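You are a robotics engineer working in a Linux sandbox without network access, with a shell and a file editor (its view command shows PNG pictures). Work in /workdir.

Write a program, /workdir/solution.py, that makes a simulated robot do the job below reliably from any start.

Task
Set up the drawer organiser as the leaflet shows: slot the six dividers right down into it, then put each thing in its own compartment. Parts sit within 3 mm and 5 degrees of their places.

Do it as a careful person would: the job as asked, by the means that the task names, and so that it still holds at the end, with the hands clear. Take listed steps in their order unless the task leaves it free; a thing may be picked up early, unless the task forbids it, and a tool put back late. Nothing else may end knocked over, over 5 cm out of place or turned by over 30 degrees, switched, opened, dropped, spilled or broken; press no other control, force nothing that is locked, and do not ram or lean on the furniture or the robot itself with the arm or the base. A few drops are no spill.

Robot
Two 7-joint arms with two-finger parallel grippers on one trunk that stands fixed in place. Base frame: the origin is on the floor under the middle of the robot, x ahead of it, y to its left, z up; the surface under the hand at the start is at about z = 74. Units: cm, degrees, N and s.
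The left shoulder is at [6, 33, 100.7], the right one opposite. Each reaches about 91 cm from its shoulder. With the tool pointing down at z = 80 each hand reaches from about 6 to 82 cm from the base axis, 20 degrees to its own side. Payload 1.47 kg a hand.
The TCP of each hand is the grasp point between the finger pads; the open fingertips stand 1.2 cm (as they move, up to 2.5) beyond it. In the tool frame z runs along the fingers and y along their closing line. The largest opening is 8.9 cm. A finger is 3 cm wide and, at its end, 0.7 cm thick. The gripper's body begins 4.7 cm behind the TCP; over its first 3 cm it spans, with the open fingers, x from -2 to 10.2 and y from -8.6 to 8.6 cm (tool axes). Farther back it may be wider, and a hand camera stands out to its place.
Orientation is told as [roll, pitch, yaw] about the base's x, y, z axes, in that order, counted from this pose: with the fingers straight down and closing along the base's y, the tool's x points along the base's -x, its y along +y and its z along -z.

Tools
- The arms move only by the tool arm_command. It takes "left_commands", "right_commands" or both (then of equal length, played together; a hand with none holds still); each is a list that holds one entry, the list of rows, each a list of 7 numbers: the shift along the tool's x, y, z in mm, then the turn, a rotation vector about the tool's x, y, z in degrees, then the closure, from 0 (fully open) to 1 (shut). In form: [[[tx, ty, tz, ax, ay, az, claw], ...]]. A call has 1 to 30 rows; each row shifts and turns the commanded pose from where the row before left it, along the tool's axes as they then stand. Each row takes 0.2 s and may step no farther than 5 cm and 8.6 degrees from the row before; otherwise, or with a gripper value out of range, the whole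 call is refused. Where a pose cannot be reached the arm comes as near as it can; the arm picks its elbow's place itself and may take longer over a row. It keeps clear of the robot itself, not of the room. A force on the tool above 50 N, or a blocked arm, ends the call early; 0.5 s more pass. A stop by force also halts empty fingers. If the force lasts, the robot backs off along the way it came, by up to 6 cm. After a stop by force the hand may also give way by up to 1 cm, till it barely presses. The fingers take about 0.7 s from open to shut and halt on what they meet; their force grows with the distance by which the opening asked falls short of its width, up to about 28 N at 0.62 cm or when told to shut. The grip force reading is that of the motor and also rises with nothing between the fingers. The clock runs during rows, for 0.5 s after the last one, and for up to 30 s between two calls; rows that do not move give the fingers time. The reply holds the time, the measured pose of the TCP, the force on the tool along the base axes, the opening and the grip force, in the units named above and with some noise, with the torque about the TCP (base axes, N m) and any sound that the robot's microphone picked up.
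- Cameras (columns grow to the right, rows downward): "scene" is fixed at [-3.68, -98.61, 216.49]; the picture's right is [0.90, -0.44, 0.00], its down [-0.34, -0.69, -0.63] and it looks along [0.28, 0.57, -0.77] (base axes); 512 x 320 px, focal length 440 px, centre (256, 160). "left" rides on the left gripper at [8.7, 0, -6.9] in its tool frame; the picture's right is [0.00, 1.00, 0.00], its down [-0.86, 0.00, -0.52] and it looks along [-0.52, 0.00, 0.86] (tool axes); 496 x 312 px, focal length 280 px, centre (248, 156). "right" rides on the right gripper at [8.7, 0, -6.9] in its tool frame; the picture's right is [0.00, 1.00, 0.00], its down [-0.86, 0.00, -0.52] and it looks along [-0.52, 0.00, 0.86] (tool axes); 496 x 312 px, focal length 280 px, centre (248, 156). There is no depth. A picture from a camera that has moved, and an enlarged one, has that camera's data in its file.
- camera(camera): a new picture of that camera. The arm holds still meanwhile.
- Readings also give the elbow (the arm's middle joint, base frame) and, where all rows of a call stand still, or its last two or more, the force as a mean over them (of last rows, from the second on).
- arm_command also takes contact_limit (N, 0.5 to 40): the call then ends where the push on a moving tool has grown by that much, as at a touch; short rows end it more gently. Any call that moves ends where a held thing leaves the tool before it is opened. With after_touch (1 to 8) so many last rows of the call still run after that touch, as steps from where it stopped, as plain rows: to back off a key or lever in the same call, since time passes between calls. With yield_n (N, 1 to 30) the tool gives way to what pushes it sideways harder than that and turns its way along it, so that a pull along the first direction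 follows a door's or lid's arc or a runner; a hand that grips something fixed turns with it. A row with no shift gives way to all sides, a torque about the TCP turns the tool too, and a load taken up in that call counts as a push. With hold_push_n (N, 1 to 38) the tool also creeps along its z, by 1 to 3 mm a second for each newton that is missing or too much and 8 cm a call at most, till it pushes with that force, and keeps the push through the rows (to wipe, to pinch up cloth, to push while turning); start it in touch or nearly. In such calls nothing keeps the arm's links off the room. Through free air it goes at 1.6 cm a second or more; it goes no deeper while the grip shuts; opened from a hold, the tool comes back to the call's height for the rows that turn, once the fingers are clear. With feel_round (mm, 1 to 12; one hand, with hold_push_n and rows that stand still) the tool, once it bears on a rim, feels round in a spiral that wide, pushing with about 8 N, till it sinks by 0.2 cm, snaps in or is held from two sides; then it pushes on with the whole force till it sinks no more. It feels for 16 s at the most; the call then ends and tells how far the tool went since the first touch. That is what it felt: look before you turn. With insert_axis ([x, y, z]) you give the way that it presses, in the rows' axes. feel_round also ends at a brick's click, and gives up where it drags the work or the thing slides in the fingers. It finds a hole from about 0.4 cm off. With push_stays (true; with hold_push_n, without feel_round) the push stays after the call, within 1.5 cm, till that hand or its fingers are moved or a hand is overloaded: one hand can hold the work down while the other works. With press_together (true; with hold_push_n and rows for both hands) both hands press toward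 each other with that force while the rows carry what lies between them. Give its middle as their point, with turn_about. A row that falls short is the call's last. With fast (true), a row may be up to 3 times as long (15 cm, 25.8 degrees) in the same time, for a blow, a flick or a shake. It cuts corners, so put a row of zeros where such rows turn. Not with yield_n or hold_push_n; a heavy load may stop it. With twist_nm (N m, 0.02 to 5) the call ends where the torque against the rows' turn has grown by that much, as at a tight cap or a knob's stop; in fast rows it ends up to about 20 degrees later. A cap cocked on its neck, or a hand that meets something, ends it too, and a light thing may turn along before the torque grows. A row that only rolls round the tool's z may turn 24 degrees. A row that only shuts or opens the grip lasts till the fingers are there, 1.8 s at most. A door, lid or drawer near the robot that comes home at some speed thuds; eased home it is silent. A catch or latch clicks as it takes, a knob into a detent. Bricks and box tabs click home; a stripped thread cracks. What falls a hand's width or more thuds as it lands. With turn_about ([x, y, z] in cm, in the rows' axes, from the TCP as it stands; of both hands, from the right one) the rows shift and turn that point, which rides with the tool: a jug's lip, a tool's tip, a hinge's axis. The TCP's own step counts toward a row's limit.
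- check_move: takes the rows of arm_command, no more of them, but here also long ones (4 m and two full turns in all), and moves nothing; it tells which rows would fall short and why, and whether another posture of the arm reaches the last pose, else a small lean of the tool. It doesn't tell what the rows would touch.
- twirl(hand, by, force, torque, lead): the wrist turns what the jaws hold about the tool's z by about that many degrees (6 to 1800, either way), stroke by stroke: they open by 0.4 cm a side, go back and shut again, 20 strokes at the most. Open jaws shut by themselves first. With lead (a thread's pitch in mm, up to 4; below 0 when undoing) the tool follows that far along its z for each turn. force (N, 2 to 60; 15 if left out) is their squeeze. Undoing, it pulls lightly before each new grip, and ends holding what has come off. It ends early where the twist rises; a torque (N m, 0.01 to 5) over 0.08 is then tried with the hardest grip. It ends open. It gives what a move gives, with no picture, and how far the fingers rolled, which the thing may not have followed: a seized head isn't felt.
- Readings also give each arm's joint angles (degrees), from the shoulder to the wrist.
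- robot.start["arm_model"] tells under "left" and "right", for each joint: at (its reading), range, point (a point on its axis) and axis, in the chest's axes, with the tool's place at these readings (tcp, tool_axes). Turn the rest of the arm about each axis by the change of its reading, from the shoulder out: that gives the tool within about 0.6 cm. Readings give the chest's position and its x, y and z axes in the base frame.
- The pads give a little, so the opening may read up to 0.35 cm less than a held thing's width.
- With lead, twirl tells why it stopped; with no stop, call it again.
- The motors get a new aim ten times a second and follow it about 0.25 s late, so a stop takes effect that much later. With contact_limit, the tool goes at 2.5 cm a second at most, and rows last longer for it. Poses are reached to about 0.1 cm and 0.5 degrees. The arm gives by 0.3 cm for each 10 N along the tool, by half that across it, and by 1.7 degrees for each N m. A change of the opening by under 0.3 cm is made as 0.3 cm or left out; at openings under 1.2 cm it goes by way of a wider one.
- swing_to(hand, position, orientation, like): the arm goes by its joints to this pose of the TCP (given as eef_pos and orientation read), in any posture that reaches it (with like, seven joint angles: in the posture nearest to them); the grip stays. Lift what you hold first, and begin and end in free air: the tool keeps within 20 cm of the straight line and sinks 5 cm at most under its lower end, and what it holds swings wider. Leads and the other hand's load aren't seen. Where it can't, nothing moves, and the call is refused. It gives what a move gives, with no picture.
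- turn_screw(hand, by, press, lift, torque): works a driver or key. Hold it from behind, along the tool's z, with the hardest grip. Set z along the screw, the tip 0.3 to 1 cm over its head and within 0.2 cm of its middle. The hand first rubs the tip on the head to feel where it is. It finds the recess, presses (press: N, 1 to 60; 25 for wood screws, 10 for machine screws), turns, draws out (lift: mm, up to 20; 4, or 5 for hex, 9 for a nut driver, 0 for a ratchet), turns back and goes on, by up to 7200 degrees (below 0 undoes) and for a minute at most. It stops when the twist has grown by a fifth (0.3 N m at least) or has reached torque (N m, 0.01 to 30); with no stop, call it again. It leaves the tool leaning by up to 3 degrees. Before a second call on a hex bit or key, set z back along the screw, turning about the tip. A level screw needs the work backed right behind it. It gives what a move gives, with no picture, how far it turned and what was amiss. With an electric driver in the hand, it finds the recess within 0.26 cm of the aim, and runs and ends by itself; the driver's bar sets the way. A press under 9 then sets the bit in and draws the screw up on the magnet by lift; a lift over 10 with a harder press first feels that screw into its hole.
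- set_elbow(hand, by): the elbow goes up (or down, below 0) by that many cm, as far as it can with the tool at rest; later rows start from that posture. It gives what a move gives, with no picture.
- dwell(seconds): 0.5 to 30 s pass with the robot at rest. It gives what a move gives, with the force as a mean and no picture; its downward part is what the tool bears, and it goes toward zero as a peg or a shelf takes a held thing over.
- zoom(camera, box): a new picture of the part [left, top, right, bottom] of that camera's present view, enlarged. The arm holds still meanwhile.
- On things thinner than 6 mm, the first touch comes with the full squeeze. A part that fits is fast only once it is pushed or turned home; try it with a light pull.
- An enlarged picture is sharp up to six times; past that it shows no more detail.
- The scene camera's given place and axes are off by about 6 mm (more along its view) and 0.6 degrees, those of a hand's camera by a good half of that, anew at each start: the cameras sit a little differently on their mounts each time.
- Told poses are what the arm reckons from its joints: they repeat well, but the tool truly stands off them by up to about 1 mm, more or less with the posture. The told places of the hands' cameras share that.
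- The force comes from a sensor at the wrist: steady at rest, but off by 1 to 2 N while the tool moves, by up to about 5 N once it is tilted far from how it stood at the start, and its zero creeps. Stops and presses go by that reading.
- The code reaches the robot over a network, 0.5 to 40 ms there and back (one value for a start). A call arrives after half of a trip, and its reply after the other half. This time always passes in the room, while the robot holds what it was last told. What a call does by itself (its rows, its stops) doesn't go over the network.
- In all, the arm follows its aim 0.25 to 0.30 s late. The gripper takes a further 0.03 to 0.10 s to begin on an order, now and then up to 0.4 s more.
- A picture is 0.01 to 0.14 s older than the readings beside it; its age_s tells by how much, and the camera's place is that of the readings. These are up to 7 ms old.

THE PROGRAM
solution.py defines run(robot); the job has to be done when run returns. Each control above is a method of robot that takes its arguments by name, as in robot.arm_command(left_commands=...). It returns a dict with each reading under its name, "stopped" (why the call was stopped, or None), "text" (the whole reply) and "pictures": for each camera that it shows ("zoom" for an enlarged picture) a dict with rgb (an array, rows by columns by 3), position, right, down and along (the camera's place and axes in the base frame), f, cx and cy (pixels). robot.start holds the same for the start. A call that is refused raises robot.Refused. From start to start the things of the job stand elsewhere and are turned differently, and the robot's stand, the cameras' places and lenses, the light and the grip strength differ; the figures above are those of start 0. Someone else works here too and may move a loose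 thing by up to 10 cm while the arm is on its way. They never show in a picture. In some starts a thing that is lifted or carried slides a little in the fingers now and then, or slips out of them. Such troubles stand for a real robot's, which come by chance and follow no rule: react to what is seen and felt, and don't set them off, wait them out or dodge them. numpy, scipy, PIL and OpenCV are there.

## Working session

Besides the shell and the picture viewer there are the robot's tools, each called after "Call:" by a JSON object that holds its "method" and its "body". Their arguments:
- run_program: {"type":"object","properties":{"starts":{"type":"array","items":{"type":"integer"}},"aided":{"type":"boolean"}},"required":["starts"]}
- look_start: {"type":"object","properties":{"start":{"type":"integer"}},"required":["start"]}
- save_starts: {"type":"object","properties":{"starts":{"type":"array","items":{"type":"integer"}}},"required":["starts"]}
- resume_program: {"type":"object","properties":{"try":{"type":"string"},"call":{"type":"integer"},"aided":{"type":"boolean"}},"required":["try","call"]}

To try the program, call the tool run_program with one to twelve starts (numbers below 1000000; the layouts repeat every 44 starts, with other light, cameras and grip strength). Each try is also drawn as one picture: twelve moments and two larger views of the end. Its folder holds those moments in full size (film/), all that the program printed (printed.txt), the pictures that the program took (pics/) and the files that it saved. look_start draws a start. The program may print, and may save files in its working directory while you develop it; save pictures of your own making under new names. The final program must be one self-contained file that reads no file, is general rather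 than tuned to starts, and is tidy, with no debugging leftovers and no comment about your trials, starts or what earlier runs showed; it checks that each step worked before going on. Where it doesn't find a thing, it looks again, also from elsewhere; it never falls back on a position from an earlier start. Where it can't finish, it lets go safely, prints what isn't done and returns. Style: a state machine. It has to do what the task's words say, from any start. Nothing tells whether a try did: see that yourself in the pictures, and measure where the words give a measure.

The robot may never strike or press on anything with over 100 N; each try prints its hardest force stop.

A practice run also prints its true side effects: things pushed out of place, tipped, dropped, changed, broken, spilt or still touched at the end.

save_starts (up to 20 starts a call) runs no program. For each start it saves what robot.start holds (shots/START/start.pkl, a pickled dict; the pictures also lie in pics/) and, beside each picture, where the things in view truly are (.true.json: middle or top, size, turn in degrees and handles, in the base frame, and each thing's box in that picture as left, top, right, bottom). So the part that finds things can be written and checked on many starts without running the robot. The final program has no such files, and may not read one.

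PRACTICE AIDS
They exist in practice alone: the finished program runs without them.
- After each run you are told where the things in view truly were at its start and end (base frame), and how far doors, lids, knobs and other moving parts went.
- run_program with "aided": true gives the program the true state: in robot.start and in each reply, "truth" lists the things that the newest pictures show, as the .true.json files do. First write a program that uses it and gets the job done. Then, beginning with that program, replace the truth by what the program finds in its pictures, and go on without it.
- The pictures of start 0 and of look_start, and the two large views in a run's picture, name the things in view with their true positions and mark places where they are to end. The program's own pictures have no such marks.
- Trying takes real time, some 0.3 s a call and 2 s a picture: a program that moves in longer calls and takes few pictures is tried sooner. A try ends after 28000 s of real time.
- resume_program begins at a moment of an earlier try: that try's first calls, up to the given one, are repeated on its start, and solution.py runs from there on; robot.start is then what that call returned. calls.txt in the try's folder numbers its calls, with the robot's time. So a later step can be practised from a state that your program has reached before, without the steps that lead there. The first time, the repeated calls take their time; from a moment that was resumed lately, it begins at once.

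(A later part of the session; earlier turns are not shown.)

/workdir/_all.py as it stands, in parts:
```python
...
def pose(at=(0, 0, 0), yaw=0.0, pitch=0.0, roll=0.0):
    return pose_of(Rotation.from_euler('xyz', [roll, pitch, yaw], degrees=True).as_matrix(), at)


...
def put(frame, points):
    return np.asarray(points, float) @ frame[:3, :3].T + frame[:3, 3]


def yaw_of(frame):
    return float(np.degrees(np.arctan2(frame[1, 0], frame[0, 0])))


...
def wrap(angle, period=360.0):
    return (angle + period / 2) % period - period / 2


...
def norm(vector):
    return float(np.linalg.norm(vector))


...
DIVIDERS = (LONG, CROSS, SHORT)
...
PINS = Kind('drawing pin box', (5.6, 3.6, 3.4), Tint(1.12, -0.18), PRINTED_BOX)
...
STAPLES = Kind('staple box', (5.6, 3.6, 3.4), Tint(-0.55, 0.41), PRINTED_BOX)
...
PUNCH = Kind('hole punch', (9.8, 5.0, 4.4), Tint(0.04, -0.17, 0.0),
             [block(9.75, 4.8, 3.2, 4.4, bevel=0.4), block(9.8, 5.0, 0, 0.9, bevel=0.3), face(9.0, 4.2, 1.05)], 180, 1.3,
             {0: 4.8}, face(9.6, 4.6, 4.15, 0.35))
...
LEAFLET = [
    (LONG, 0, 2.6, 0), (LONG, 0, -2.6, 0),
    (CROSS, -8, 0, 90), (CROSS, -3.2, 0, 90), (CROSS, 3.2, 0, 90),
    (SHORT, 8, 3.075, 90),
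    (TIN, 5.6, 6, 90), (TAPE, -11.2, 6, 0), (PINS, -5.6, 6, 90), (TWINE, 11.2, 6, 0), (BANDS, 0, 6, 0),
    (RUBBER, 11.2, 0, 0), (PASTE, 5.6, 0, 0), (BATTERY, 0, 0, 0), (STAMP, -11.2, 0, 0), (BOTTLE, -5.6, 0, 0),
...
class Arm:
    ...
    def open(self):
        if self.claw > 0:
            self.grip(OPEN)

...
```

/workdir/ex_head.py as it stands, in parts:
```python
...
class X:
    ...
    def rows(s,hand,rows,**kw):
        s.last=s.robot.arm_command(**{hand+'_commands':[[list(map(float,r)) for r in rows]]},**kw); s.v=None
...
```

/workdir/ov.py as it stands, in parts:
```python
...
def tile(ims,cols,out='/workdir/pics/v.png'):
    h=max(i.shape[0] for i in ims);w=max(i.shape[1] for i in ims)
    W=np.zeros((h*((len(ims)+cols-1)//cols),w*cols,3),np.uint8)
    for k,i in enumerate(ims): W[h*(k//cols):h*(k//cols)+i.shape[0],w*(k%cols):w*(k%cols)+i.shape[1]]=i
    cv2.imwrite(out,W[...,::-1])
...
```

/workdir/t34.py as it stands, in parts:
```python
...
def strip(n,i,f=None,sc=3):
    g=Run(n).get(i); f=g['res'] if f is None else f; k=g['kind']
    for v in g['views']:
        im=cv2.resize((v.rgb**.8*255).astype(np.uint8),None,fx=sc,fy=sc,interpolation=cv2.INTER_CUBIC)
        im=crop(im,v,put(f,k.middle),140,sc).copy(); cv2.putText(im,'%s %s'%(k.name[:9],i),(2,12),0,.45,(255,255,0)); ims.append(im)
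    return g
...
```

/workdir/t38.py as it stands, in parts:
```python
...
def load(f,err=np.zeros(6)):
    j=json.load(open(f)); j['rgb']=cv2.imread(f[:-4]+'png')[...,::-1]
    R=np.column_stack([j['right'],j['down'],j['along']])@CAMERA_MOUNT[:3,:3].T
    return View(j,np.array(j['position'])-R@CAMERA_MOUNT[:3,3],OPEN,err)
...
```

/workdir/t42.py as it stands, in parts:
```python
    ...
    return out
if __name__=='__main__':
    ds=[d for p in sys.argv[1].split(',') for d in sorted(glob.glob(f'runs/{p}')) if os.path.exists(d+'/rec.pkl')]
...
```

Call:
{"method": "run_program", "body": {"starts": [32,33,34,35,37,38,39,40,41,42,43]}}

```text
start 32: the program ran to its end; ended at 1093 s after 590 calls; force stops 0; side effects: none; picture: runs/037_start32/film.png
truly, at the start (base frame, cm): drawer organiser middle [44.2, 6.1, 75.8], turned -90.0 degrees; long divider middle [49.5, 43.5, 76.0], turned 0.0 degrees; long divider middle [49.5, 40.3, 76.0], turned 0.0 degrees; cross divider middle [49.5, 37.1, 76.0], turned 0.0 degrees; cross divider middle [49.5, 33.9, 76.0], turned 0.0 degrees; cross divider middle [49.5, 30.7, 76.0], turned 0.0 degrees; short divider middle [49.5, 27.5, 76.0], turned 0.0 degrees; memo cube middle [48.7, -26.0, 76.5], turned -81.0 degrees; staple box middle [63.0, -6.7, 76.1], turned -87.0 degrees; paper clip tub middle [39.3, -35.2, 76.4], turned -90.0 degrees; hole punch middle [57.8, -16.2, 76.6], turned 0.0 degrees; address stamp middle [49.0, -35.2, 77.3], turned -70.0 degrees; correction fluid bottle middle [63.0, 0.3, 77.7], turned -90.0 degrees; battery carton middle [37.4, -24.3, 77.0], turned 168.0 degrees; paste pot middle [63.0, 14.3, 77.0], turned -90.0 degrees; block rubber middle [58.8, -34.8,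 75.4], turned -115.0 degrees
truly, at the end (base frame, cm): drawer organiser middle [44.2, 6.1, 75.8], turned -90.0 degrees; long divider middle [46.8, 6.1, 75.9], turned -90.0 degrees; long divider middle [41.6, 6.1, 75.9], turned -90.0 degrees; cross divider middle [44.2, 14.1, 75.9], turned 0.0 degrees; cross divider middle [44.2, 9.2, 75.9], turned 0.0 degrees; cross divider middle [44.2, 2.9, 75.9], turned 0.0 degrees; short divider middle [47.4, -1.9, 75.9], turned 0.0 degrees; staple box middle [38.1, 11.7, 76.2], turned -89.0 degrees; paper clip tub middle [38.2, 6.1, 76.5], turned -90.0 degrees; hole punch middle [38.2, -2.7, 76.7], turned 90.0 degrees; address stamp middle [44.2, 17.3, 77.4], turned -90.0 degrees; correction fluid bottle middle [44.1, 11.8, 77.8], turned -91.0 degrees; battery carton middle [44.3, 6.0, 77.1], turned -90.0 degrees; paste pot middle [44.2, 0.5, 77.1], turned -91.0 degrees; block rubber middle [44.3, -5.0, 75.5], turned -90.0 degrees; washi tape roll middle [50.2, 17.4, 76.0], turned -111.0 degrees
All parts are in their places.

start 33: the program ran to its end; ended at 1120 s after 603 calls; force stops 0; side effects: none; picture: runs/037_start33/film.png
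truly, at the start (base frame, cm): drawer organiser middle [42.7, -1.2, 75.8], turned -87.0 degrees; long divider middle [50.1, 33.9, 76.0], turned 1.0 degrees; long divider middle [50.2, 30.7, 76.0], turned 1.0 degrees; cross divider middle [50.3, 27.5, 76.0], turned 1.0 degrees; cross divider middle [50.4, 24.3, 76.0], turned 1.0 degrees; cross divider middle [50.4, 21.1, 76.0], turned 1.0 degrees; short divider middle [50.5, 17.9, 76.0], turned 1.0 degrees; memo cube middle [48.7, -36.0, 76.5], turned -81.0 degrees; staple box middle [63.0, -16.7, 76.1], turned -87.0 degrees; paper clip tub middle [38.4, -44.9, 76.4], turned 160.0 degrees; hole punch middle [57.8, -26.2, 76.6], turned 0.0 degrees; address stamp middle [51.0, -47.0, 77.3], turned -66.0 degrees; correction fluid bottle middle [63.0, -9.7, 77.7], turned -90.0 degrees; battery carton middle [39.0, -36.0, 77.0], turned -102.0 degrees; paste pot middle [63.0, 4.3, 77.0], turned -90.0 degrees; block rubber middle [58.8, -44.8, 75.4], turned -115.0 degrees
truly, at the end (base frame, cm): drawer organiser middle [42.7, -1.3, 75.8], turned -87.0 degrees; long divider middle [40.1, -1.4, 75.9], turned -87.0 degrees; long divider middle [45.3, -1.2, 75.9], turned -87.0 degrees; cross divider middle [42.5, 1.9, 75.9], turned 3.0 degrees; cross divider middle [42.9, -4.5, 75.9], turned 3.0 degrees; cross divider middle [42.3, 6.7, 75.9], turned 3.0 degrees; short divider middle [46.1, -9.1, 75.9], turned 3.0 degrees; memo cube middle [36.1, 9.6, 76.6], turned -87.0 degrees; staple box middle [36.4, 4.0, 76.2], turned -86.0 degrees; paper clip tub middle [36.7, -1.6, 76.5], turned -124.0 degrees; hole punch middle [37.0, -10.4, 76.7], turned 93.0 degrees; address stamp middle [42.1, 9.9, 77.4], turned -88.0 degrees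; correction fluid bottle middle [42.4, 4.3, 77.8], turned -87.0 degrees; battery carton middle [42.6, -1.4, 77.1], turned -87.0 degrees; paste pot middle [42.8, -6.9, 77.1], turned -85.0 degrees; block rubber middle [43.3, -12.5, 75.5], turned -86.0 degrees
Place: the right hand was stopped: stopped in row 8 (right hand): the held thing left the tool; the commanded pose is now the measured one
All parts are in their places.

start 34: the program ran to its end; ended at 1034 s after 557 calls; force stops 0; side effects: none; picture: runs/037_start34/film.png
truly, at the start (base frame, cm): drawer organiser middle [50.8, 3.3, 75.8], turned -90.0 degrees; long divider middle [56.4, 39.3, 76.0], turned -3.0 degrees; long divider middle [56.3, 36.2, 76.0], turned -3.0 degrees; cross divider middle [56.1, 33.0, 76.0], turned -3.0 degrees; cross divider middle [56.0, 29.8, 76.0], turned -3.0 degrees; cross divider middle [55.9, 26.6, 76.0], turned -3.0 degrees; short divider middle [55.7, 23.4, 76.0], turned -3.0 degrees; memo cube middle [55.4, -31.5, 76.5], turned 126.0 degrees; staple box middle [68.0, -11.7, 76.1], turned -87.0 degrees; paper clip tub middle [46.0, -42.3, 76.4], turned 89.0 degrees; hole punch middle [63.7, -19.8, 76.6], turned 178.0 degrees; address stamp middle [54.0, -40.2, 77.3], turned -70.0 degrees; correction fluid bottle middle [69.5, -3.2, 77.7], turned -6.0 degrees; battery carton middle [43.9, -28.0, 77.0], turned -11.0 degrees; paste pot middle [68.0, 9.3, 77.0], turned -90.0 degrees; block rubber middle [63.8, -39.8, 75.4], turned -115.0 degrees
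truly, at the end (base frame, cm): drawer organiser middle [50.9, 3.1, 75.8], turned -90.0 degrees; long divider middle [48.3, 3.1, 75.9], turned -90.0 degrees; long divider middle [53.5, 3.1, 75.9], turned -90.0 degrees; cross divider middle [50.9, -0.2, 75.9], turned 0.0 degrees; cross divider middle [50.9, 6.3, 75.9], turned 0.0 degrees; cross divider middle [50.9, 11.0, 75.9], turned 0.0 degrees; short divider middle [54.0, -4.9, 75.9], turned 0.0 degrees; memo cube middle [44.9, 14.2, 76.6], turned 90.0 degrees; staple box middle [44.9, 8.6, 76.2], turned -90.0 degrees; hole punch middle [44.9, -5.9, 76.7], turned -90.0 degrees; correction fluid bottle middle [50.9, 8.6, 77.8], turned -6.0 degrees; paste pot middle [51.0, -2.6, 77.1], turned -91.0 degrees; block rubber middle [51.0, -8.1, 75.5], turned -88.0 degrees; washi tape roll middle [56.8, 14.3, 76.0], turned -105.0 degrees; drawing pin box middle [56.8, 8.6, 76.2], turned -89.0 degrees; rubber band tub middle [56.9, 3.1, 76.8], turned -44.0 degrees
All parts are in their places.

start 35: the program ran to its end; ended at 1115 s after 610 calls; force stops 0; side effects: none; picture: runs/037_start35/film.png
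truly, at the start (base frame, cm): drawer organiser middle [37.1, 16.8, 75.8], turned -90.0 degrees; long divider middle [43.3, 53.8, 76.0], turned 1.0 degrees; long divider middle [43.4, 50.7, 76.0], turned 1.0 degrees; cross divider middle [43.4, 47.5, 76.0], turned 1.0 degrees; cross divider middle [43.5, 44.3, 76.0], turned 1.0 degrees; cross divider middle [43.5, 41.1, 76.0], turned 1.0 degrees; short divider middle [43.6, 37.9, 76.0], turned 1.0 degrees; memo cube middle [44.0, -17.3, 76.5], turned 85.0 degrees; staple box middle [58.0, 3.3, 76.1], turned -87.0 degrees; paper clip tub middle [31.9, -27.0, 76.4], turned -89.0 degrees; hole punch middle [50.0, -7.6, 76.6], turned 1.0 degrees; address stamp middle [41.6, -26.8, 77.3], turned -69.0 degrees; correction fluid bottle middle [58.0, 10.3, 77.7], turned -90.0 degrees; battery carton middle [31.4, -17.8, 77.0], turned -101.0 degrees; paste pot middle [58.0, 24.3, 77.0], turned -90.0 degrees; block rubber middle [51.4, -26.1, 75.4], turned -114.0 degrees
truly, at the end (base frame, cm): drawer organiser middle [37.3, 16.6, 75.8], turned -91.0 degrees; long divider middle [34.7, 16.6, 75.9], turned -91.0 degrees; long divider middle [39.9, 16.5, 75.9], turned -91.0 degrees; cross divider middle [37.3, 19.8, 75.9], turned -1.0 degrees; cross divider middle [37.4, 24.6, 75.9], turned 0.0 degrees; cross divider middle [37.3, 13.4, 75.9], turned -1.0 degrees; short divider middle [40.3, 8.5, 75.9], turned -1.0 degrees; memo cube middle [31.4, 27.8, 76.6], turned 89.0 degrees; staple box middle [31.3, 22.2, 76.2], turned -91.0 degrees; paper clip tub middle [31.3, 16.6, 76.5], turned -89.0 degrees; hole punch middle [31.1, 7.9, 76.7], turned 89.0 degrees; address stamp middle [37.4, 27.8, 77.4], turned -90.0 degrees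; correction fluid bottle middle [37.2, 22.2, 77.8], turned -93.0 degrees; battery carton middle [37.3, 16.6, 77.1], turned -90.0 degrees; paste pot middle [37.2, 10.9, 77.1], turned -91.0 degrees; block rubber middle [37.2, 5.5, 75.5], turned -91.0 degrees
Pick: the address stamp is not where it was
All parts are in their places.

start 37: the program ran to its end; ended at 1152 s after 616 calls; force stops 0; side effects: none; picture: runs/037_start37/film.png
truly, at the start (base frame, cm): drawer organiser middle [45.9, 8.9, 75.8], turned -92.0 degrees; long divider middle [49.5, 43.5, 76.0], turned 0.0 degrees; long divider middle [49.5, 40.3, 76.0], turned 0.0 degrees; cross divider middle [49.5, 37.1, 76.0], turned 0.0 degrees; cross divider middle [49.5, 33.9, 76.0], turned 0.0 degrees; cross divider middle [49.5, 30.7, 76.0], turned 0.0 degrees; short divider middle [49.5, 27.5, 76.0], turned 0.0 degrees; memo cube middle [49.1, -24.0, 76.5], turned 100.0 degrees; staple box middle [63.0, -6.7, 76.1], turned -87.0 degrees; paper clip tub middle [40.1, -37.7, 76.4], turned 30.0 degrees; hole punch middle [57.8, -16.2, 76.6], turned 0.0 degrees; address stamp middle [50.6, -32.6, 77.3], turned -2.0 degrees; correction fluid bottle middle [63.0, 0.3, 77.7], turned -90.0 degrees; battery carton middle [39.0, -26.0, 77.0], turned -102.0 degrees; paste pot middle [63.0, 14.3, 77.0], turned -90.0 degrees; block rubber middle [58.8, -34.8, 75.4], turned -115.0 degrees
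truly, at the end (base frame, cm): drawer organiser middle [46.0, 8.9, 75.8], turned -91.0 degrees; long divider middle [43.4, 9.0, 75.9], turned -92.0 degrees; long divider middle [48.6, 8.9, 75.9], turned -91.0 degrees; cross divider middle [46.2, 16.9, 75.9], turned -2.0 degrees; cross divider middle [45.9, 5.8, 75.9], turned -1.0 degrees; cross divider middle [46.1, 12.1, 75.9], turned -1.0 degrees; short divider middle [48.8, 0.9, 75.9], turned -1.0 degrees; staple box middle [40.2, 14.7, 76.2], turned -93.0 degrees; address stamp middle [46.3, 20.2, 77.4], turned 88.0 degrees; correction fluid bottle middle [46.1, 14.5, 77.8], turned -93.0 degrees; battery carton middle [46.0, 9.1, 77.1], turned -91.0 degrees; paste pot middle [45.9, 3.3, 77.1], turned -93.0 degrees; block rubber middle [45.6, -2.2, 75.5], turned -92.0 degrees; washi tape roll middle [52.3, 20.0, 76.0], turned -123.0 degrees; drawing pin box middle [52.1, 14.4, 76.2], turned -92.0 degrees; rubber band tub middle [52.0, 8.8, 76.8], turned -107.0 degrees
Pick: the washi tape roll is not where it was
All parts are in their places.

start 38: the program ran to its end; ended at 1062 s after 592 calls; force stops 0; side effects: none; picture: runs/037_start38/film.png
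truly, at the start (base frame, cm): drawer organiser middle [48.7, -3.4, 75.8], turned -91.0 degrees; long divider middle [52.0, 33.9, 76.0], turned 1.0 degrees; long divider middle [52.1, 30.7, 76.0], turned 1.0 degrees; cross divider middle [52.1, 27.5, 76.0], turned 1.0 degrees; cross divider middle [52.2, 24.3, 76.0], turned 1.0 degrees; cross divider middle [52.3, 21.1, 76.0], turned 1.0 degrees; short divider middle [52.4, 17.9, 76.0], turned 1.0 degrees; memo cube middle [53.7, -36.0, 76.5], turned -81.0 degrees; staple box middle [68.0, -16.7, 76.1], turned -87.0 degrees; paper clip tub middle [44.3, -45.2, 76.4], turned -90.0 degrees; hole punch middle [62.8, -26.2, 76.6], turned 0.0 degrees; address stamp middle [56.8, -44.5, 77.3], turned -89.0 degrees; correction fluid bottle middle [69.9, -9.3, 77.7], turned 122.0 degrees; battery carton middle [44.0, -36.0, 77.0], turned -102.0 degrees; paste pot middle [69.4, 6.0, 77.0], turned 179.0 degrees; block rubber middle [64.0, -46.1, 75.4], turned -157.0 degrees
truly, at the end (base frame, cm): drawer organiser middle [48.8, -3.5, 75.8], turned -91.0 degrees; long divider middle [46.2, -3.5, 75.9], turned -91.0 degrees; long divider middle [51.4, -3.6, 75.9], turned -91.0 degrees; cross divider middle [48.7, -6.7, 75.9], turned -1.0 degrees; cross divider middle [49.0, 4.5, 75.9], turned -1.0 degrees; cross divider middle [48.8, -0.3, 75.9], turned -1.0 degrees; short divider middle [51.7, -11.6, 75.9], turned -1.0 degrees; memo cube middle [43.0, 7.8, 76.6], turned -91.0 degrees; staple box middle [42.9, 2.2, 76.2], turned -91.0 degrees; paper clip tub middle [42.8, -3.5, 76.5], turned -76.0 degrees; hole punch middle [42.5, -12.1, 76.7], turned 89.0 degrees; address stamp middle [49.0, 7.7, 77.4], turned -90.0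 degrees; correction fluid bottle middle [48.9, 2.1, 77.8], turned 121.0 degrees; battery carton middle [48.8, -3.5, 77.1], turned -91.0 degrees; paste pot middle [48.7, -9.1, 77.1], turned 176.0 degrees; block rubber middle [48.6, -14.8, 75.5], turned -93.0 degrees
All parts are in their places.

start 39: the program ran to its end; ended at 1099 s after 605 calls; force stops 0; side effects: none; picture: runs/037_start39/film.png
truly, at the start (base frame, cm): drawer organiser middle [53.6, 3.7, 75.8], turned -90.0 degrees; long divider middle [59.5, 38.5, 76.0], turned 0.0 degrees; long divider middle [59.5, 35.3, 76.0], turned 0.0 degrees; cross divider middle [59.5, 32.1, 76.0], turned 0.0 degrees; cross divider middle [59.5, 28.9, 76.0], turned 0.0 degrees; cross divider middle [59.5, 25.7, 76.0], turned 0.0 degrees; short divider middle [59.5, 22.5, 76.0], turned 0.0 degrees; memo cube middle [56.2, -33.2, 76.5], turned -2.0 degrees; staple box middle [74.5, -10.7, 76.1], turned -150.0 degrees; paper clip tub middle [47.9, -42.4, 76.4], turned -17.0 degrees; hole punch middle [67.8, -21.2, 76.6], turned 0.0 degrees; address stamp middle [59.0, -40.2, 77.3], turned -70.0 degrees; correction fluid bottle middle [74.7, -3.4, 77.7], turned -52.0 degrees; battery carton middle [49.0, -31.0, 77.0], turned -102.0 degrees; paste pot middle [73.0, 9.3, 77.0], turned -90.0 degrees; block rubber middle [67.2, -42.1, 75.4], turned 164.0 degrees
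truly, at the end (base frame, cm): drawer organiser middle [53.6, 3.6, 75.8], turned -90.0 degrees; long divider middle [50.9, 3.6, 75.9], turned -90.0 degrees; long divider middle [56.1, 3.6, 75.9], turned -90.0 degrees; cross divider middle [53.6, 11.6, 75.9], turned 0.0 degrees; cross divider middle [53.6, 6.8, 75.9], turned 0.0 degrees; cross divider middle [53.5, 0.4, 75.9], turned 0.0 degrees; short divider middle [56.5, -4.4, 75.9], turned 0.0 degrees; memo cube middle [47.5, 14.8, 76.6], turned 0.0 degrees; staple box middle [47.5, 9.2, 76.2], turned -89.0 degrees; paper clip tub middle [47.5, 3.7, 76.5], turned -3.0 degrees; hole punch middle [47.4, -5.2, 76.7], turned 90.0 degrees; address stamp middle [53.6, 14.8, 77.4], turned -91.0 degrees; correction fluid bottle middle [53.4, 9.2, 77.8], turned -52.0 degrees; battery carton middle [53.5, 3.6, 77.1], turned -90.0 degrees; paste pot middle [53.5, -2.0, 77.1], turned -91.0 degrees; block rubber middle [53.4, -7.6, 75.5], turned -90.0 degrees
Pick: the washi tape roll is not where it was
All parts are in their places.

start 40: the program ran to its end; ended at 1094 s after 586 calls; force stops 0; side effects: none; picture: runs/037_start40/film.png
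truly, at the start (base frame, cm): drawer organiser middle [39.5, 1.2, 75.8], turned -89.0 degrees; long divider middle [44.5, 38.5, 76.0], turned 0.0 degrees; long divider middle [44.5, 35.3, 76.0], turned 0.0 degrees; cross divider middle [44.5, 32.1, 76.0], turned 0.0 degrees; cross divider middle [44.5, 28.9, 76.0], turned 0.0 degrees; cross divider middle [44.5, 25.7, 76.0], turned 0.0 degrees; short divider middle [44.5, 22.5, 76.0], turned 0.0 degrees; memo cube middle [43.7, -31.0, 76.5], turned -81.0 degrees; staple box middle [58.0, -11.7, 76.1], turned -87.0 degrees; paper clip tub middle [34.3, -40.2, 76.4], turned -90.0 degrees; hole punch middle [52.8, -21.2, 76.6], turned 0.0 degrees; address stamp middle [43.6, -41.3, 77.3], turned 132.0 degrees; correction fluid bottle middle [58.0, -4.7, 77.7], turned -90.0 degrees; battery carton middle [34.0, -31.0, 77.0], turned -102.0 degrees; paste pot middle [58.0, 9.3, 77.0], turned -90.0 degrees; block rubber middle [51.7, -37.5, 75.4], turned -64.0 degrees
truly, at the end (base frame, cm): drawer organiser middle [39.6, 1.1, 75.8], turned -89.0 degrees; long divider middle [37.0, 1.0, 75.9], turned -89.0 degrees; long divider middle [42.2, 1.1, 75.9], turned -89.0 degrees; cross divider middle [39.5, 4.2, 75.9], turned 1.0 degrees; cross divider middle [39.5, 9.0, 75.9], turned 1.0 degrees; cross divider middle [39.6, -2.2, 75.9], turned 1.0 degrees; short divider middle [42.8, -6.9, 75.9], turned 1.0 degrees; staple box middle [33.5, 6.5, 76.2], turned -91.0 degrees; hole punch middle [33.6, -7.8, 76.7], turned 90.0 degrees; address stamp middle [39.4, 12.1, 77.4], turned 89.0 degrees; correction fluid bottle middle [39.4, 6.6, 77.8], turned -90.0 degrees; battery carton middle [39.6, 1.0, 77.1], turned -89.0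 degrees; paste pot middle [39.8, -4.6, 77.1], turned -88.0 degrees; block rubber middle [39.7, -10.2, 75.5], turned -89.0 degrees; washi tape roll middle [45.5, 12.3, 76.0], turned -90.0 degrees; drawing pin box middle [45.4, 6.7, 76.2], turned -90.0 degrees
All parts are in their places.

start 41: the program ran to its end; ended at 1134 s after 604 calls; force stops 0; side effects: none; picture: runs/037_start41/film.png
truly, at the start (base frame, cm): drawer organiser middle [37.5, 8.9, 75.8], turned -88.0 degrees; long divider middle [44.6, 44.0, 76.0], turned 2.0 degrees; long divider middle [44.7, 40.8, 76.0], turned 2.0 degrees; cross divider middle [44.8, 37.6, 76.0], turned 2.0 degrees; cross divider middle [44.9, 34.4, 76.0], turned 2.0 degrees; cross divider middle [45.0, 31.2, 76.0], turned 2.0 degrees; short divider middle [45.1, 28.0, 76.0], turned 2.0 degrees; memo cube middle [45.7, -25.6, 76.5], turned 86.0 degrees; staple box middle [58.0, -6.7, 76.1], turned -87.0 degrees; paper clip tub middle [33.7, -35.8, 76.4], turned -91.0 degrees; hole punch middle [52.5, -17.1, 76.6], turned -1.0 degrees; address stamp middle [43.4, -36.0, 77.3], turned -71.0 degrees; correction fluid bottle middle [59.7, 1.5, 77.7], turned -107.0 degrees; battery carton middle [31.9, -29.4, 77.0], turned 3.0 degrees; paste pot middle [58.0, 14.3, 77.0], turned -90.0 degrees; block rubber middle [53.2, -35.7, 75.4], turned -116.0 degrees
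truly, at the end (base frame, cm): drawer organiser middle [37.5, 8.9, 75.8], turned -88.0 degrees; long divider middle [34.9, 8.8, 75.9], turned -88.0 degrees; long divider middle [40.0, 9.0, 75.9], turned -88.0 degrees; cross divider middle [37.3, 12.0, 75.9], turned 2.0 degrees; cross divider middle [37.1, 16.9, 75.9], turned 2.0 degrees; cross divider middle [37.5, 5.7, 75.9], turned 2.0 degrees; short divider middle [40.8, 1.0, 75.9], turned 2.0 degrees; memo cube middle [31.0, 19.9, 76.6], turned 92.0 degrees; staple box middle [31.3, 14.2, 76.2], turned -88.0 degrees; paper clip tub middle [31.6, 8.5, 76.5], turned -29.0 degrees; hole punch middle [31.8, -0.2, 76.7], turned 92.0 degrees; address stamp middle [37.0, 20.0, 77.4], turned -88.0 degrees; correction fluid bottle middle [37.2, 14.5, 77.8], turned -106.0 degrees; battery carton middle [37.5, 8.7, 77.1], turned 92.0 degrees; paste pot middle [37.7, 3.3, 77.1], turned -104.0 degrees; block rubber middle [37.9, -2.4, 75.5], turned -86.0 degrees
Pick: the address stamp is not where it was
All parts are in their places.

start 42: the program ran to its end; ended at 1102 s after 605 calls; force stops 0; side effects: none; picture: runs/037_start42/film.png
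truly, at the start (base frame, cm): drawer organiser middle [48.1, -4.3, 75.8], turned -87.0 degrees; long divider middle [54.5, 33.5, 76.0], turned 0.0 degrees; long divider middle [54.5, 30.3, 76.0], turned 0.0 degrees; cross divider middle [54.5, 27.1, 76.0], turned 0.0 degrees; cross divider middle [54.5, 23.9, 76.0], turned 0.0 degrees; cross divider middle [54.5, 20.7, 76.0], turned 0.0 degrees; short divider middle [54.5, 17.5, 76.0], turned 0.0 degrees; memo cube middle [53.5, -33.9, 76.5], turned 0.0 degrees; staple box middle [68.0, -16.7, 76.1], turned -87.0 degrees; paper clip tub middle [44.3, -45.2, 76.4], turned -90.0 degrees; hole punch middle [62.8, -26.2, 76.6], turned 0.0 degrees; address stamp middle [54.0, -45.2, 77.3], turned -70.0 degrees; correction fluid bottle middle [69.8, -9.4, 77.7], turned 26.0 degrees; battery carton middle [44.0, -36.0, 77.0], turned -102.0 degrees; paste pot middle [68.0, 4.3, 77.0], turned -90.0 degrees; block rubber middle [63.8, -44.8, 75.4], turned -115.0 degrees
truly, at the end (base frame, cm): drawer organiser middle [48.1, -4.4, 75.8], turned -87.0 degrees; long divider middle [45.5, -4.5, 75.9], turned -87.0 degrees; long divider middle [50.7, -4.2, 75.9], turned -87.0 degrees; cross divider middle [48.3, -7.6, 75.9], turned 3.0 degrees; cross divider middle [48.0, -1.2, 75.9], turned 3.0 degrees; cross divider middle [47.7, 3.6, 75.9], turned 3.0 degrees; short divider middle [51.6, -12.2, 75.9], turned 3.0 degrees; memo cube middle [41.5, 6.5, 76.6], turned 3.0 degrees; staple box middle [41.9, 0.9, 76.2], turned -87.0 degrees; hole punch middle [42.4, -13.5, 76.7], turned 93.0 degrees; address stamp middle [47.5, 6.8, 77.4], turned -88.0 degrees; correction fluid bottle middle [47.9, 1.2, 77.8], turned 28.0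 degrees; battery carton middle [48.1, -4.4, 77.1], turned -87.0 degrees; paste pot middle [48.4, -10.1, 77.1], turned -88.0 degrees; washi tape roll middle [53.6, 7.2, 76.0], turned -156.0 degrees; drawing pin box middle [53.8, 1.5, 76.2], turned -88.0 degrees
Pick: the paste pot is not where it was
All parts are in their places.

start 43: the program ran to its end; ended at 1296 s after 677 calls; force stops 0; side effects: none; picture: runs/037_start43/film.png
truly, at the start (base frame, cm): drawer organiser middle [39.7, 13.0, 75.8], turned -87.0 degrees; long divider middle [44.5, 48.5, 76.0], turned 0.0 degrees; long divider middle [44.5, 45.3, 76.0], turned 0.0 degrees; cross divider middle [44.5, 42.1, 76.0], turned 0.0 degrees; cross divider middle [44.5, 38.9, 76.0], turned 0.0 degrees; cross divider middle [44.5, 35.7, 76.0], turned 0.0 degrees; short divider middle [44.5, 32.5, 76.0], turned 0.0 degrees; memo cube middle [43.7, -22.6, 76.5], turned -84.0 degrees; staple box middle [58.0, -1.7, 76.1], turned -87.0 degrees; paper clip tub middle [33.9, -31.3, 76.4], turned -93.0 degrees; hole punch middle [53.3, -13.2, 76.6], turned -3.0 degrees; address stamp middle [44.3, -29.7, 77.3], turned -156.0 degrees; correction fluid bottle middle [59.3, 5.9, 77.7], turned -64.0 degrees; battery carton middle [34.0, -22.1, 77.0], turned -105.0 degrees; paste pot middle [58.0, 19.3, 77.0], turned -90.0 degrees; block rubber middle [53.4, -31.8, 75.4], turned -118.0 degrees
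truly, at the end (base frame, cm): drawer organiser middle [39.7, 12.8, 75.8], turned -87.0 degrees; long divider middle [37.0, 12.7, 75.9], turned -87.0 degrees; long divider middle [42.2, 13.0, 75.9], turned -87.0 degrees; cross divider middle [39.2, 20.8, 75.9], turned 3.0 degrees; cross divider middle [39.5, 16.0, 75.9], turned 3.0 degrees; cross divider middle [39.8, 9.6, 75.9], turned 3.0 degrees; short divider middle [43.1, 5.0, 75.9], turned 3.0 degrees; memo cube middle [32.9, 23.6, 76.6], turned -87.0 degrees; staple box middle [33.3, 18.1, 76.2], turned -88.0 degrees; paper clip tub middle [33.6, 12.6, 76.5], turned -44.0 degrees; hole punch middle [34.0, 3.7, 76.7], turned 94.0 degrees; address stamp middle [39.0, 24.0, 77.4], turned -88.0 degrees; correction fluid bottle middle [39.3, 18.3, 77.8], turned -61.0 degrees; battery carton middle [39.6, 12.8, 77.1], turned -87.0 degrees; paste pot middle [39.9, 7.3, 77.1], turned -102.0 degrees; block rubber middle [40.3, 1.6, 75.5], turned -86.0 degrees
Pick: the washi tape roll is not where it was
Place: the left hand was stopped: stopped in row 7 (left hand): the held thing left the tool; the commanded pose is now the measured one
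Pick: the right hand was stopped: stopped in row 6 (right hand): the held thing left the tool; the commanded pose is now the measured one
All parts are in their places.
```

```bash
cd /workdir; md5sum solution.py; ls runs/037_start43 runs/037_start43/film; ls runs/037_start43/pics | tail -12; cat runs/037_start43/printed.txt; tail -14 runs/037_start43/calls.txt | cut -c1-160; cat runs/037_start43/pics/$(ls runs/037_start43/pics | grep json | tail -1) | head -c 1500
```

```text
28f354bdb16c9bce4b688e94ec7accbe  solution.py
runs/037_start43:
calls.txt
film
film.png
pics
printed.txt
solution.py

runs/037_start43/film:
00_0s.png
01_47s.png
02_98s.png
03_141s.png
04_199s.png
05_308s.png
06_430s.png
07_664s.png
08_784s.png
09_918s.png
10_1134s.png
11_1296s.png
717_right.json
717_right.png
721_right.json
721_right.png
727_right.json
727_right.png
729_right.json
729_right.png
733_right.json
733_right.png
735_right.json
735_right.png
Pick: the washi tape roll is not where it was
Place: the left hand was stopped: stopped in row 7 (left hand): the held thing left the tool; the commanded pose is now the measured one
Pick: the right hand was stopped: stopped in row 6 (right hand): the held thing left the tool; the commanded pose is now the measured one
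All parts are in their places.
664 1267.4 s arm_command
665 1269.0 s arm_command
666 1271.1 s arm_command
667 1271.1 s camera
668 1275.6 s arm_command
669 1275.6 s camera
670 1276.8 s arm_command
671 1278.9 s swing_to
672 1280.0 s arm_command
673 1280.1 s camera
674 1284.0 s arm_command
675 1284.1 s camera
676 1290.3 s arm_command
677 1296.1 s swing_to
{"position": [39.56, 8.94, 103.27], "right": [-1.0, 0.0008, 0.001], "down": [0.001, 0.9848, 0.1738], "along": [-0.0008, 0.1738, -0.9848], "f": 279.9, "cx": 248.0, "cy": 156.0, "age_s": 0.027}
```

View /workdir/runs/037_start43/film.png

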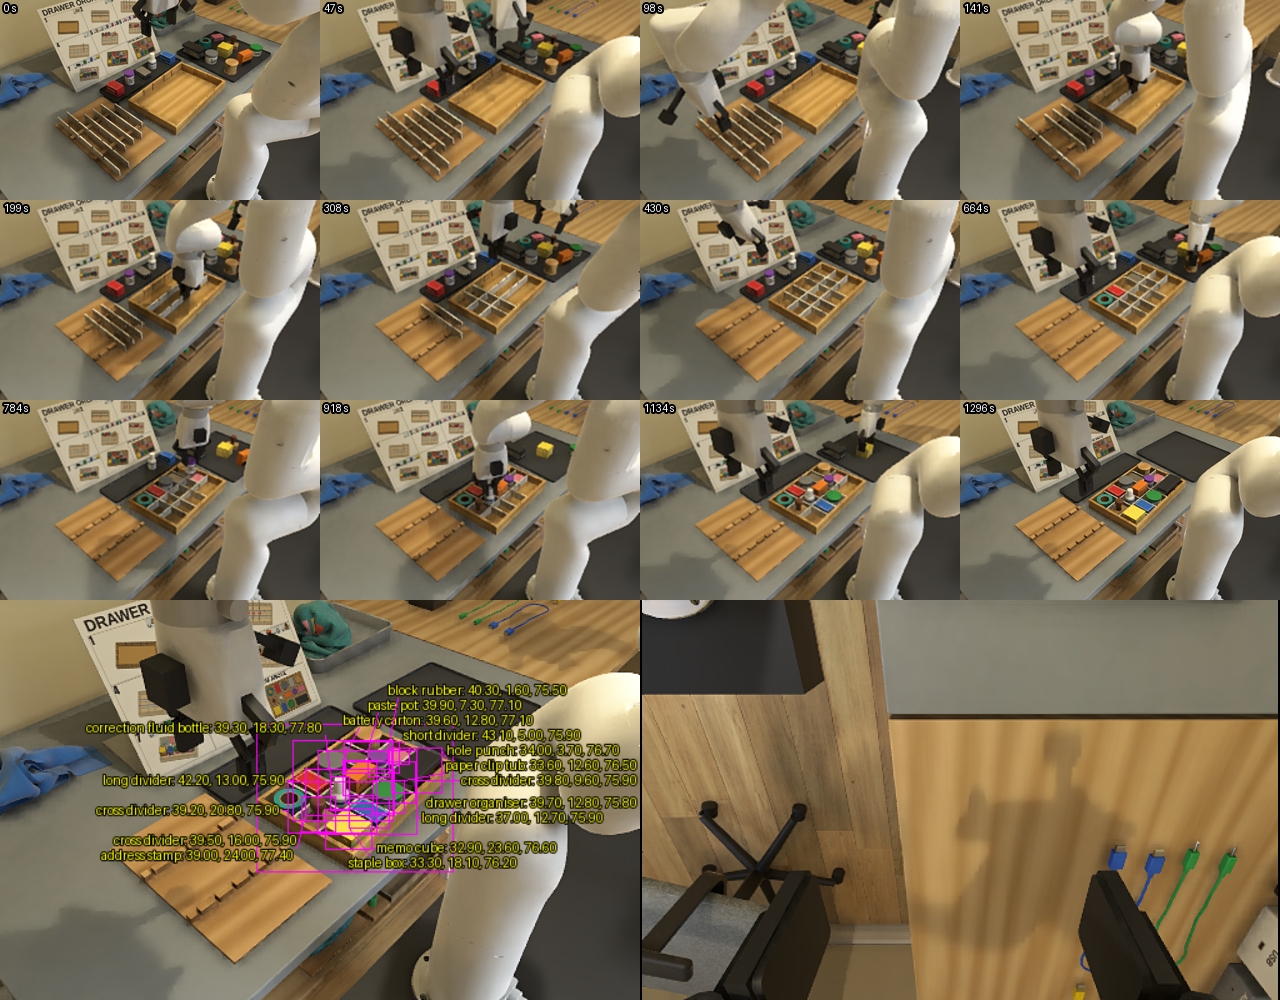

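```bash
cd /workdir; cat > truth037.txt <<'EOF'
32|O 44.2 6.1 75.8 -90;long 46.8 6.1 75.9 -90;long 41.6 6.1 75.9 -90;cross 44.2 14.1 75.9 0;cross 44.2 9.2 75.9 0;cross 44.2 2.9 75.9 0;short 47.4 -1.9 75.9 0;staples 38.1 11.7 76.2 -89;clips 38.2 6.1 76.5 -90;punch 38.2 -2.7 76.7 90;stamp 44.2 17.3 77.4 -90;bottle 44.1 11.8 77.8 -91;battery 44.3 6.0 77.1 -90;paste 44.2 0.5 77.1 -91;rubber 44.3 -5.0 75.5 -90;tape 50.2 17.4 76.0 -111
33|O 42.7 -1.3 75.8 -87;long 40.1 -1.4 75.9 -87;long 45.3 -1.2 75.9 -87;cross 42.5 1.9 75.9 3;cross 42.9 -4.5 75.9 3;cross 42.3 6.7 75.9 3;short 46.1 -9.1 75.9 3;memo 36.1 9.6 76.6 -87;staples 36.4 4.0 76.2 -86;clips 36.7 -1.6 76.5 -124;punch 37.0 -10.4 76.7 93;stamp 42.1 9.9 77.4 -88;bottle 42.4 4.3 77.8 -87;battery 42.6 -1.4 77.1 -87;paste 42.8 -6.9 77.1 -85;rubber 43.3 -12.5 75.5 -86
34|O 50.9 3.1 75.8 -90;long 48.3 3.1 75.9 -90;long 53.5 3.1 75.9 -90;cross 50.9 -0.2 75.9 0;cross 50.9 6.3 75.9 0;cross 50.9 11.0 75.9 0;short 54.0 -4.9 75.9 0;memo 44.9 14.2 76.6 90;staples 44.9 8.6 76.2 -90;punch 44.9 -5.9 76.7 -90;bottle 50.9 8.6 77.8 -6;paste 51.0 -2.6 77.1 -91;rubber 51.0 -8.1 75.5 -88;tape 56.8 14.3 76.0 -105;pins 56.8 8.6 76.2 -89;bands 56.9 3.1 76.8 -44
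35|O 37.3 16.6 75.8 -91;long 34.7 16.6 75.9 -91;long 39.9 16.5 75.9 -91;cross 37.3 19.8 75.9 -1;cross 37.4 24.6 75.9 0;cross 37.3 13.4 75.9 -1;short 40.3 8.5 75.9 -1;memo 31.4 27.8 76.6 89;staples 31.3 22.2 76.2 -91;clips 31.3 16.6 76.5 -89;punch 31.1 7.9 76.7 89;stamp 37.4 27.8 77.4 -90;bottle 37.2 22.2 77.8 -93;battery 37.3 16.6 77.1 -90;paste 37.2 10.9 77.1 -91;rubber 37.2 5.5 75.5 -91
37|O 46.0 8.9 75.8 -91;long 43.4 9.0 75.9 -92;long 48.6 8.9 75.9 -91;cross 46.2 16.9 75.9 -2;cross 45.9 5.8 75.9 -1;cross 46.1 12.1 75.9 -1;short 48.8 0.9 75.9 -1;staples 40.2 14.7 76.2 -93;stamp 46.3 20.2 77.4 88;bottle 46.1 14.5 77.8 -93;battery 46.0 9.1 77.1 -91;paste 45.9 3.3 77.1 -93;rubber 45.6 -2.2 75.5 -92;tape 52.3 20.0 76.0 -123;pins 52.1 14.4 76.2 -92;bands 52.0 8.8 76.8 -107
38|O 48.8 -3.5 75.8 -91;long 46.2 -3.5 75.9 -91;long 51.4 -3.6 75.9 -91;cross 48.7 -6.7 75.9 -1;cross 49.0 4.5 75.9 -1;cross 48.8 -0.3 75.9 -1;short 51.7 -11.6 75.9 -1;memo 43.0 7.8 76.6 -91;staples 42.9 2.2 76.2 -91;clips 42.8 -3.5 76.5 -76;punch 42.5 -12.1 76.7 89;stamp 49.0 7.7 77.4 -90;bottle 48.9 2.1 77.8 121;battery 48.8 -3.5 77.1 -91;paste 48.7 -9.1 77.1 176;rubber 48.6 -14.8 75.5 -93
39|O 53.6 3.6 75.8 -90;long 50.9 3.6 75.9 -90;long 56.1 3.6 75.9 -90;cross 53.6 11.6 75.9 0;cross 53.6 6.8 75.9 0;cross 53.5 0.4 75.9 0;short 56.5 -4.4 75.9 0;memo 47.5 14.8 76.6 0;staples 47.5 9.2 76.2 -89;clips 47.5 3.7 76.5 -3;punch 47.4 -5.2 76.7 90;stamp 53.6 14.8 77.4 -91;bottle 53.4 9.2 77.8 -52;battery 53.5 3.6 77.1 -90;paste 53.5 -2.0 77.1 -91;rubber 53.4 -7.6 75.5 -90
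40|O 39.6 1.1 75.8 -89;long 37.0 1.0 75.9 -89;long 42.2 1.1 75.9 -89;cross 39.5 4.2 75.9 1;cross 39.5 9.0 75.9 1;cross 39.6 -2.2 75.9 1;short 42.8 -6.9 75.9 1;staples 33.5 6.5 76.2 -91;punch 33.6 -7.8 76.7 90;stamp 39.4 12.1 77.4 89;bottle 39.4 6.6 77.8 -90;battery 39.6 1.0 77.1 -89;paste 39.8 -4.6 77.1 -88;rubber 39.7 -10.2 75.5 -89;tape 45.5 12.3 76.0 -90;pins 45.4 6.7 76.2 -90
41|O 37.5 8.9 75.8 -88;long 34.9 8.8 75.9 -88;long 40.0 9.0 75.9 -88;cross 37.3 12.0 75.9 2;cross 37.1 16.9 75.9 2;cross 37.5 5.7 75.9 2;short 40.8 1.0 75.9 2;memo 31.0 19.9 76.6 92;staples 31.3 14.2 76.2 -88;clips 31.6 8.5 76.5 -29;punch 31.8 -0.2 76.7 92;stamp 37.0 20.0 77.4 -88;bottle 37.2 14.5 77.8 -106;battery 37.5 8.7 77.1 92;paste 37.7 3.3 77.1 -104;rubber 37.9 -2.4 75.5 -86
42|O 48.1 -4.4 75.8 -87;long 45.5 -4.5 75.9 -87;long 50.7 -4.2 75.9 -87;cross 48.3 -7.6 75.9 3;cross 48.0 -1.2 75.9 3;cross 47.7 3.6 75.9 3;short 51.6 -12.2 75.9 3;memo 41.5 6.5 76.6 3;staples 41.9 0.9 76.2 -87;punch 42.4 -13.5 76.7 93;stamp 47.5 6.8 77.4 -88;bottle 47.9 1.2 77.8 28;battery 48.1 -4.4 77.1 -87;paste 48.4 -10.1 77.1 -88;tape 53.6 7.2 76.0 -156;pins 53.8 1.5 76.2 -88
43|O 39.7 12.8 75.8 -87;long 37.0 12.7 75.9 -87;long 42.2 13.0 75.9 -87;cross 39.2 20.8 75.9 3;cross 39.5 16.0 75.9 3;cross 39.8 9.6 75.9 3;short 43.1 5.0 75.9 3;memo 32.9 23.6 76.6 -87;staples 33.3 18.1 76.2 -88;clips 33.6 12.6 76.5 -44;punch 34.0 3.7 76.7 94;stamp 39.0 24.0 77.4 -88;bottle 39.3 18.3 77.8 -61;battery 39.6 12.8 77.1 -87;paste 39.9 7.3 77.1 -102;rubber 40.3 1.6 75.5 -86
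EOF
cat > t48.py <<'EOF'
from lib import *
import json,os
from PIL import Image
TR={}
for line in open('truth037.txt'):
    s,rest=line.strip().split('|'); it=[x.split() for x in rest.split(';')]; it=[(a[0],np.array(a[1:],float)) for a in it]
    o=it[0][1]; box0=pose((*o[:2],74),o[3]); rows=[]
    for n,t in it[1:]:
        k=getattr(S,n.upper()); g=min([(u,-6 if k is PUNCH else v,turn) for kk,u,v,turn in LEAFLET if kk is k],key=lambda g:norm(put(box0,(g[0],g[1],0))[:2]-t[:2]))
        rows.append((n,k,g,t))
    # the organiser's turn is told to 1 degree only: refine it from the dividers, within that rounding
    err=lambda box,r:norm(put(box,(r[2][0],r[2][1],0))[:2]-r[3][:2])
    dy=min(np.arange(-.5,.51,.05),key=lambda a:sum(err(box0@pose(yaw=a),r)**2 for r in rows if r[1] in DIVIDERS)+1e-3*a*a); box=box0@pose(yaw=dy)
    TR[s]=(box,rows)
    E=[(10*err(box,r),r[0]) for r in rows]
    Y=[(abs(wrap(t[3]-yaw_of(box)-(0 if k in (STAPLES,PINS) else g[2]),min(k.period,180))),n) for n,k,g,t in rows if k.period]
    Z=max(abs(t[2]-74.5-k.size[2]/2) for n,k,g,t in rows)
    if __name__=='__main__': print(s,'listed',len(rows),'worst shift %.1f mm (%s)'%max(E),'worst turn %.1f deg (%s)'%max(Y),'worst height %.1f mm'%(10*Z))
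if __name__=='__main__':
    ims=[]
    for s in TR:
        f=sorted(glob.glob(f'runs/037_start{s}/pics/*_right.png'),key=lambda p:int(os.path.basename(p).split('_')[0]))
        f=[p for p in f if abs(json.load(open(p[:-3]+'json'))['right'][0])>.95 and json.load(open(p[:-3]+'json'))['position'][2]>102][-1]
        im=np.array(Image.open(f).convert('RGB'))[:, 100:396]; im=np.ascontiguousarray(np.rot90(cv2.resize(im,None,fx=1.45,fy=1.45,interpolation=cv2.INTER_CUBIC),-1))
        cv2.putText(im,s+' '+os.path.basename(f),(4,18),0,.6,(255,255,0),2); ims.append(im)
    tile(ims,4)
EOF
OMP_NUM_THREADS=1 python t48.py; for s in 32 33 34 35 37 38 39 40 41 42 43; do echo -n "$s: "; ls runs/037_start$s/pics | grep png | sort -n | tail -5 | tr '\n' ' '; echo; done
```

```text
32 listed 15 worst shift 1.4 mm (battery) worst turn 0.6 deg (staples) worst height 0.0 mm
33 listed 15 worst shift 1.7 mm (paste) worst turn 1.2 deg (staples) worst height 0.0 mm
34 listed 15 worst shift 1.9 mm (punch) worst turn 1.9 deg (rubber) worst height 0.0 mm
35 listed 15 worst shift 1.6 mm (bottle) worst turn 0.6 deg (stamp) worst height 0.0 mm
37 listed 15 worst shift 2.0 mm (battery) worst turn 1.5 deg (staples) worst height 0.0 mm
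38 listed 15 worst shift 1.4 mm (clips) worst turn 1.7 deg (rubber) worst height 0.0 mm
39 listed 15 worst shift 2.5 mm (bottle) worst turn 1.5 deg (staples) worst height 0.0 mm
40 listed 15 worst shift 2.0 mm (stamp) worst turn 1.8 deg (staples) worst height 0.0 mm
41 listed 15 worst shift 2.0 mm (battery) worst turn 1.8 deg (rubber) worst height 0.0 mm
42 listed 15 worst shift 1.7 mm (punch) worst turn 1.0 deg (stamp) worst height 0.0 mm
43 listed 15 worst shift 2.3 mm (memo) worst turn 1.0 deg (staples) worst height 0.0 mm
32: 632_right.png 638_right.png 640_right.png 644_right.png 646_right.png 
33: 644_right.png 650_right.png 652_right.png 656_right.png 658_right.png 
34: 600_right.png 606_right.png 608_right.png 610_right.png 612_right.png 
35: 654_right.png 661_right.png 663_right.png 665_right.png 667_right.png 
37: 661_right.png 667_right.png 669_right.png 671_right.png 673_right.png 
38: 629_right.png 639_right.png 641_right.png 645_right.png 647_right.png 
39: 649_right.png 655_right.png 657_right.png 659_right.png 661_right.png 
40: 627_right.png 633_right.png 636_right.png 640_right.png 642_right.png 
41: 646_right.png 652_right.png 654_right.png 658_right.png 660_right.png 
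42: 647_right.png 653_right.png 656_right.png 660_right.png 662_right.png 
43: 721_right.png 727_right.png 729_right.png 733_right.png 735_right.png 
```

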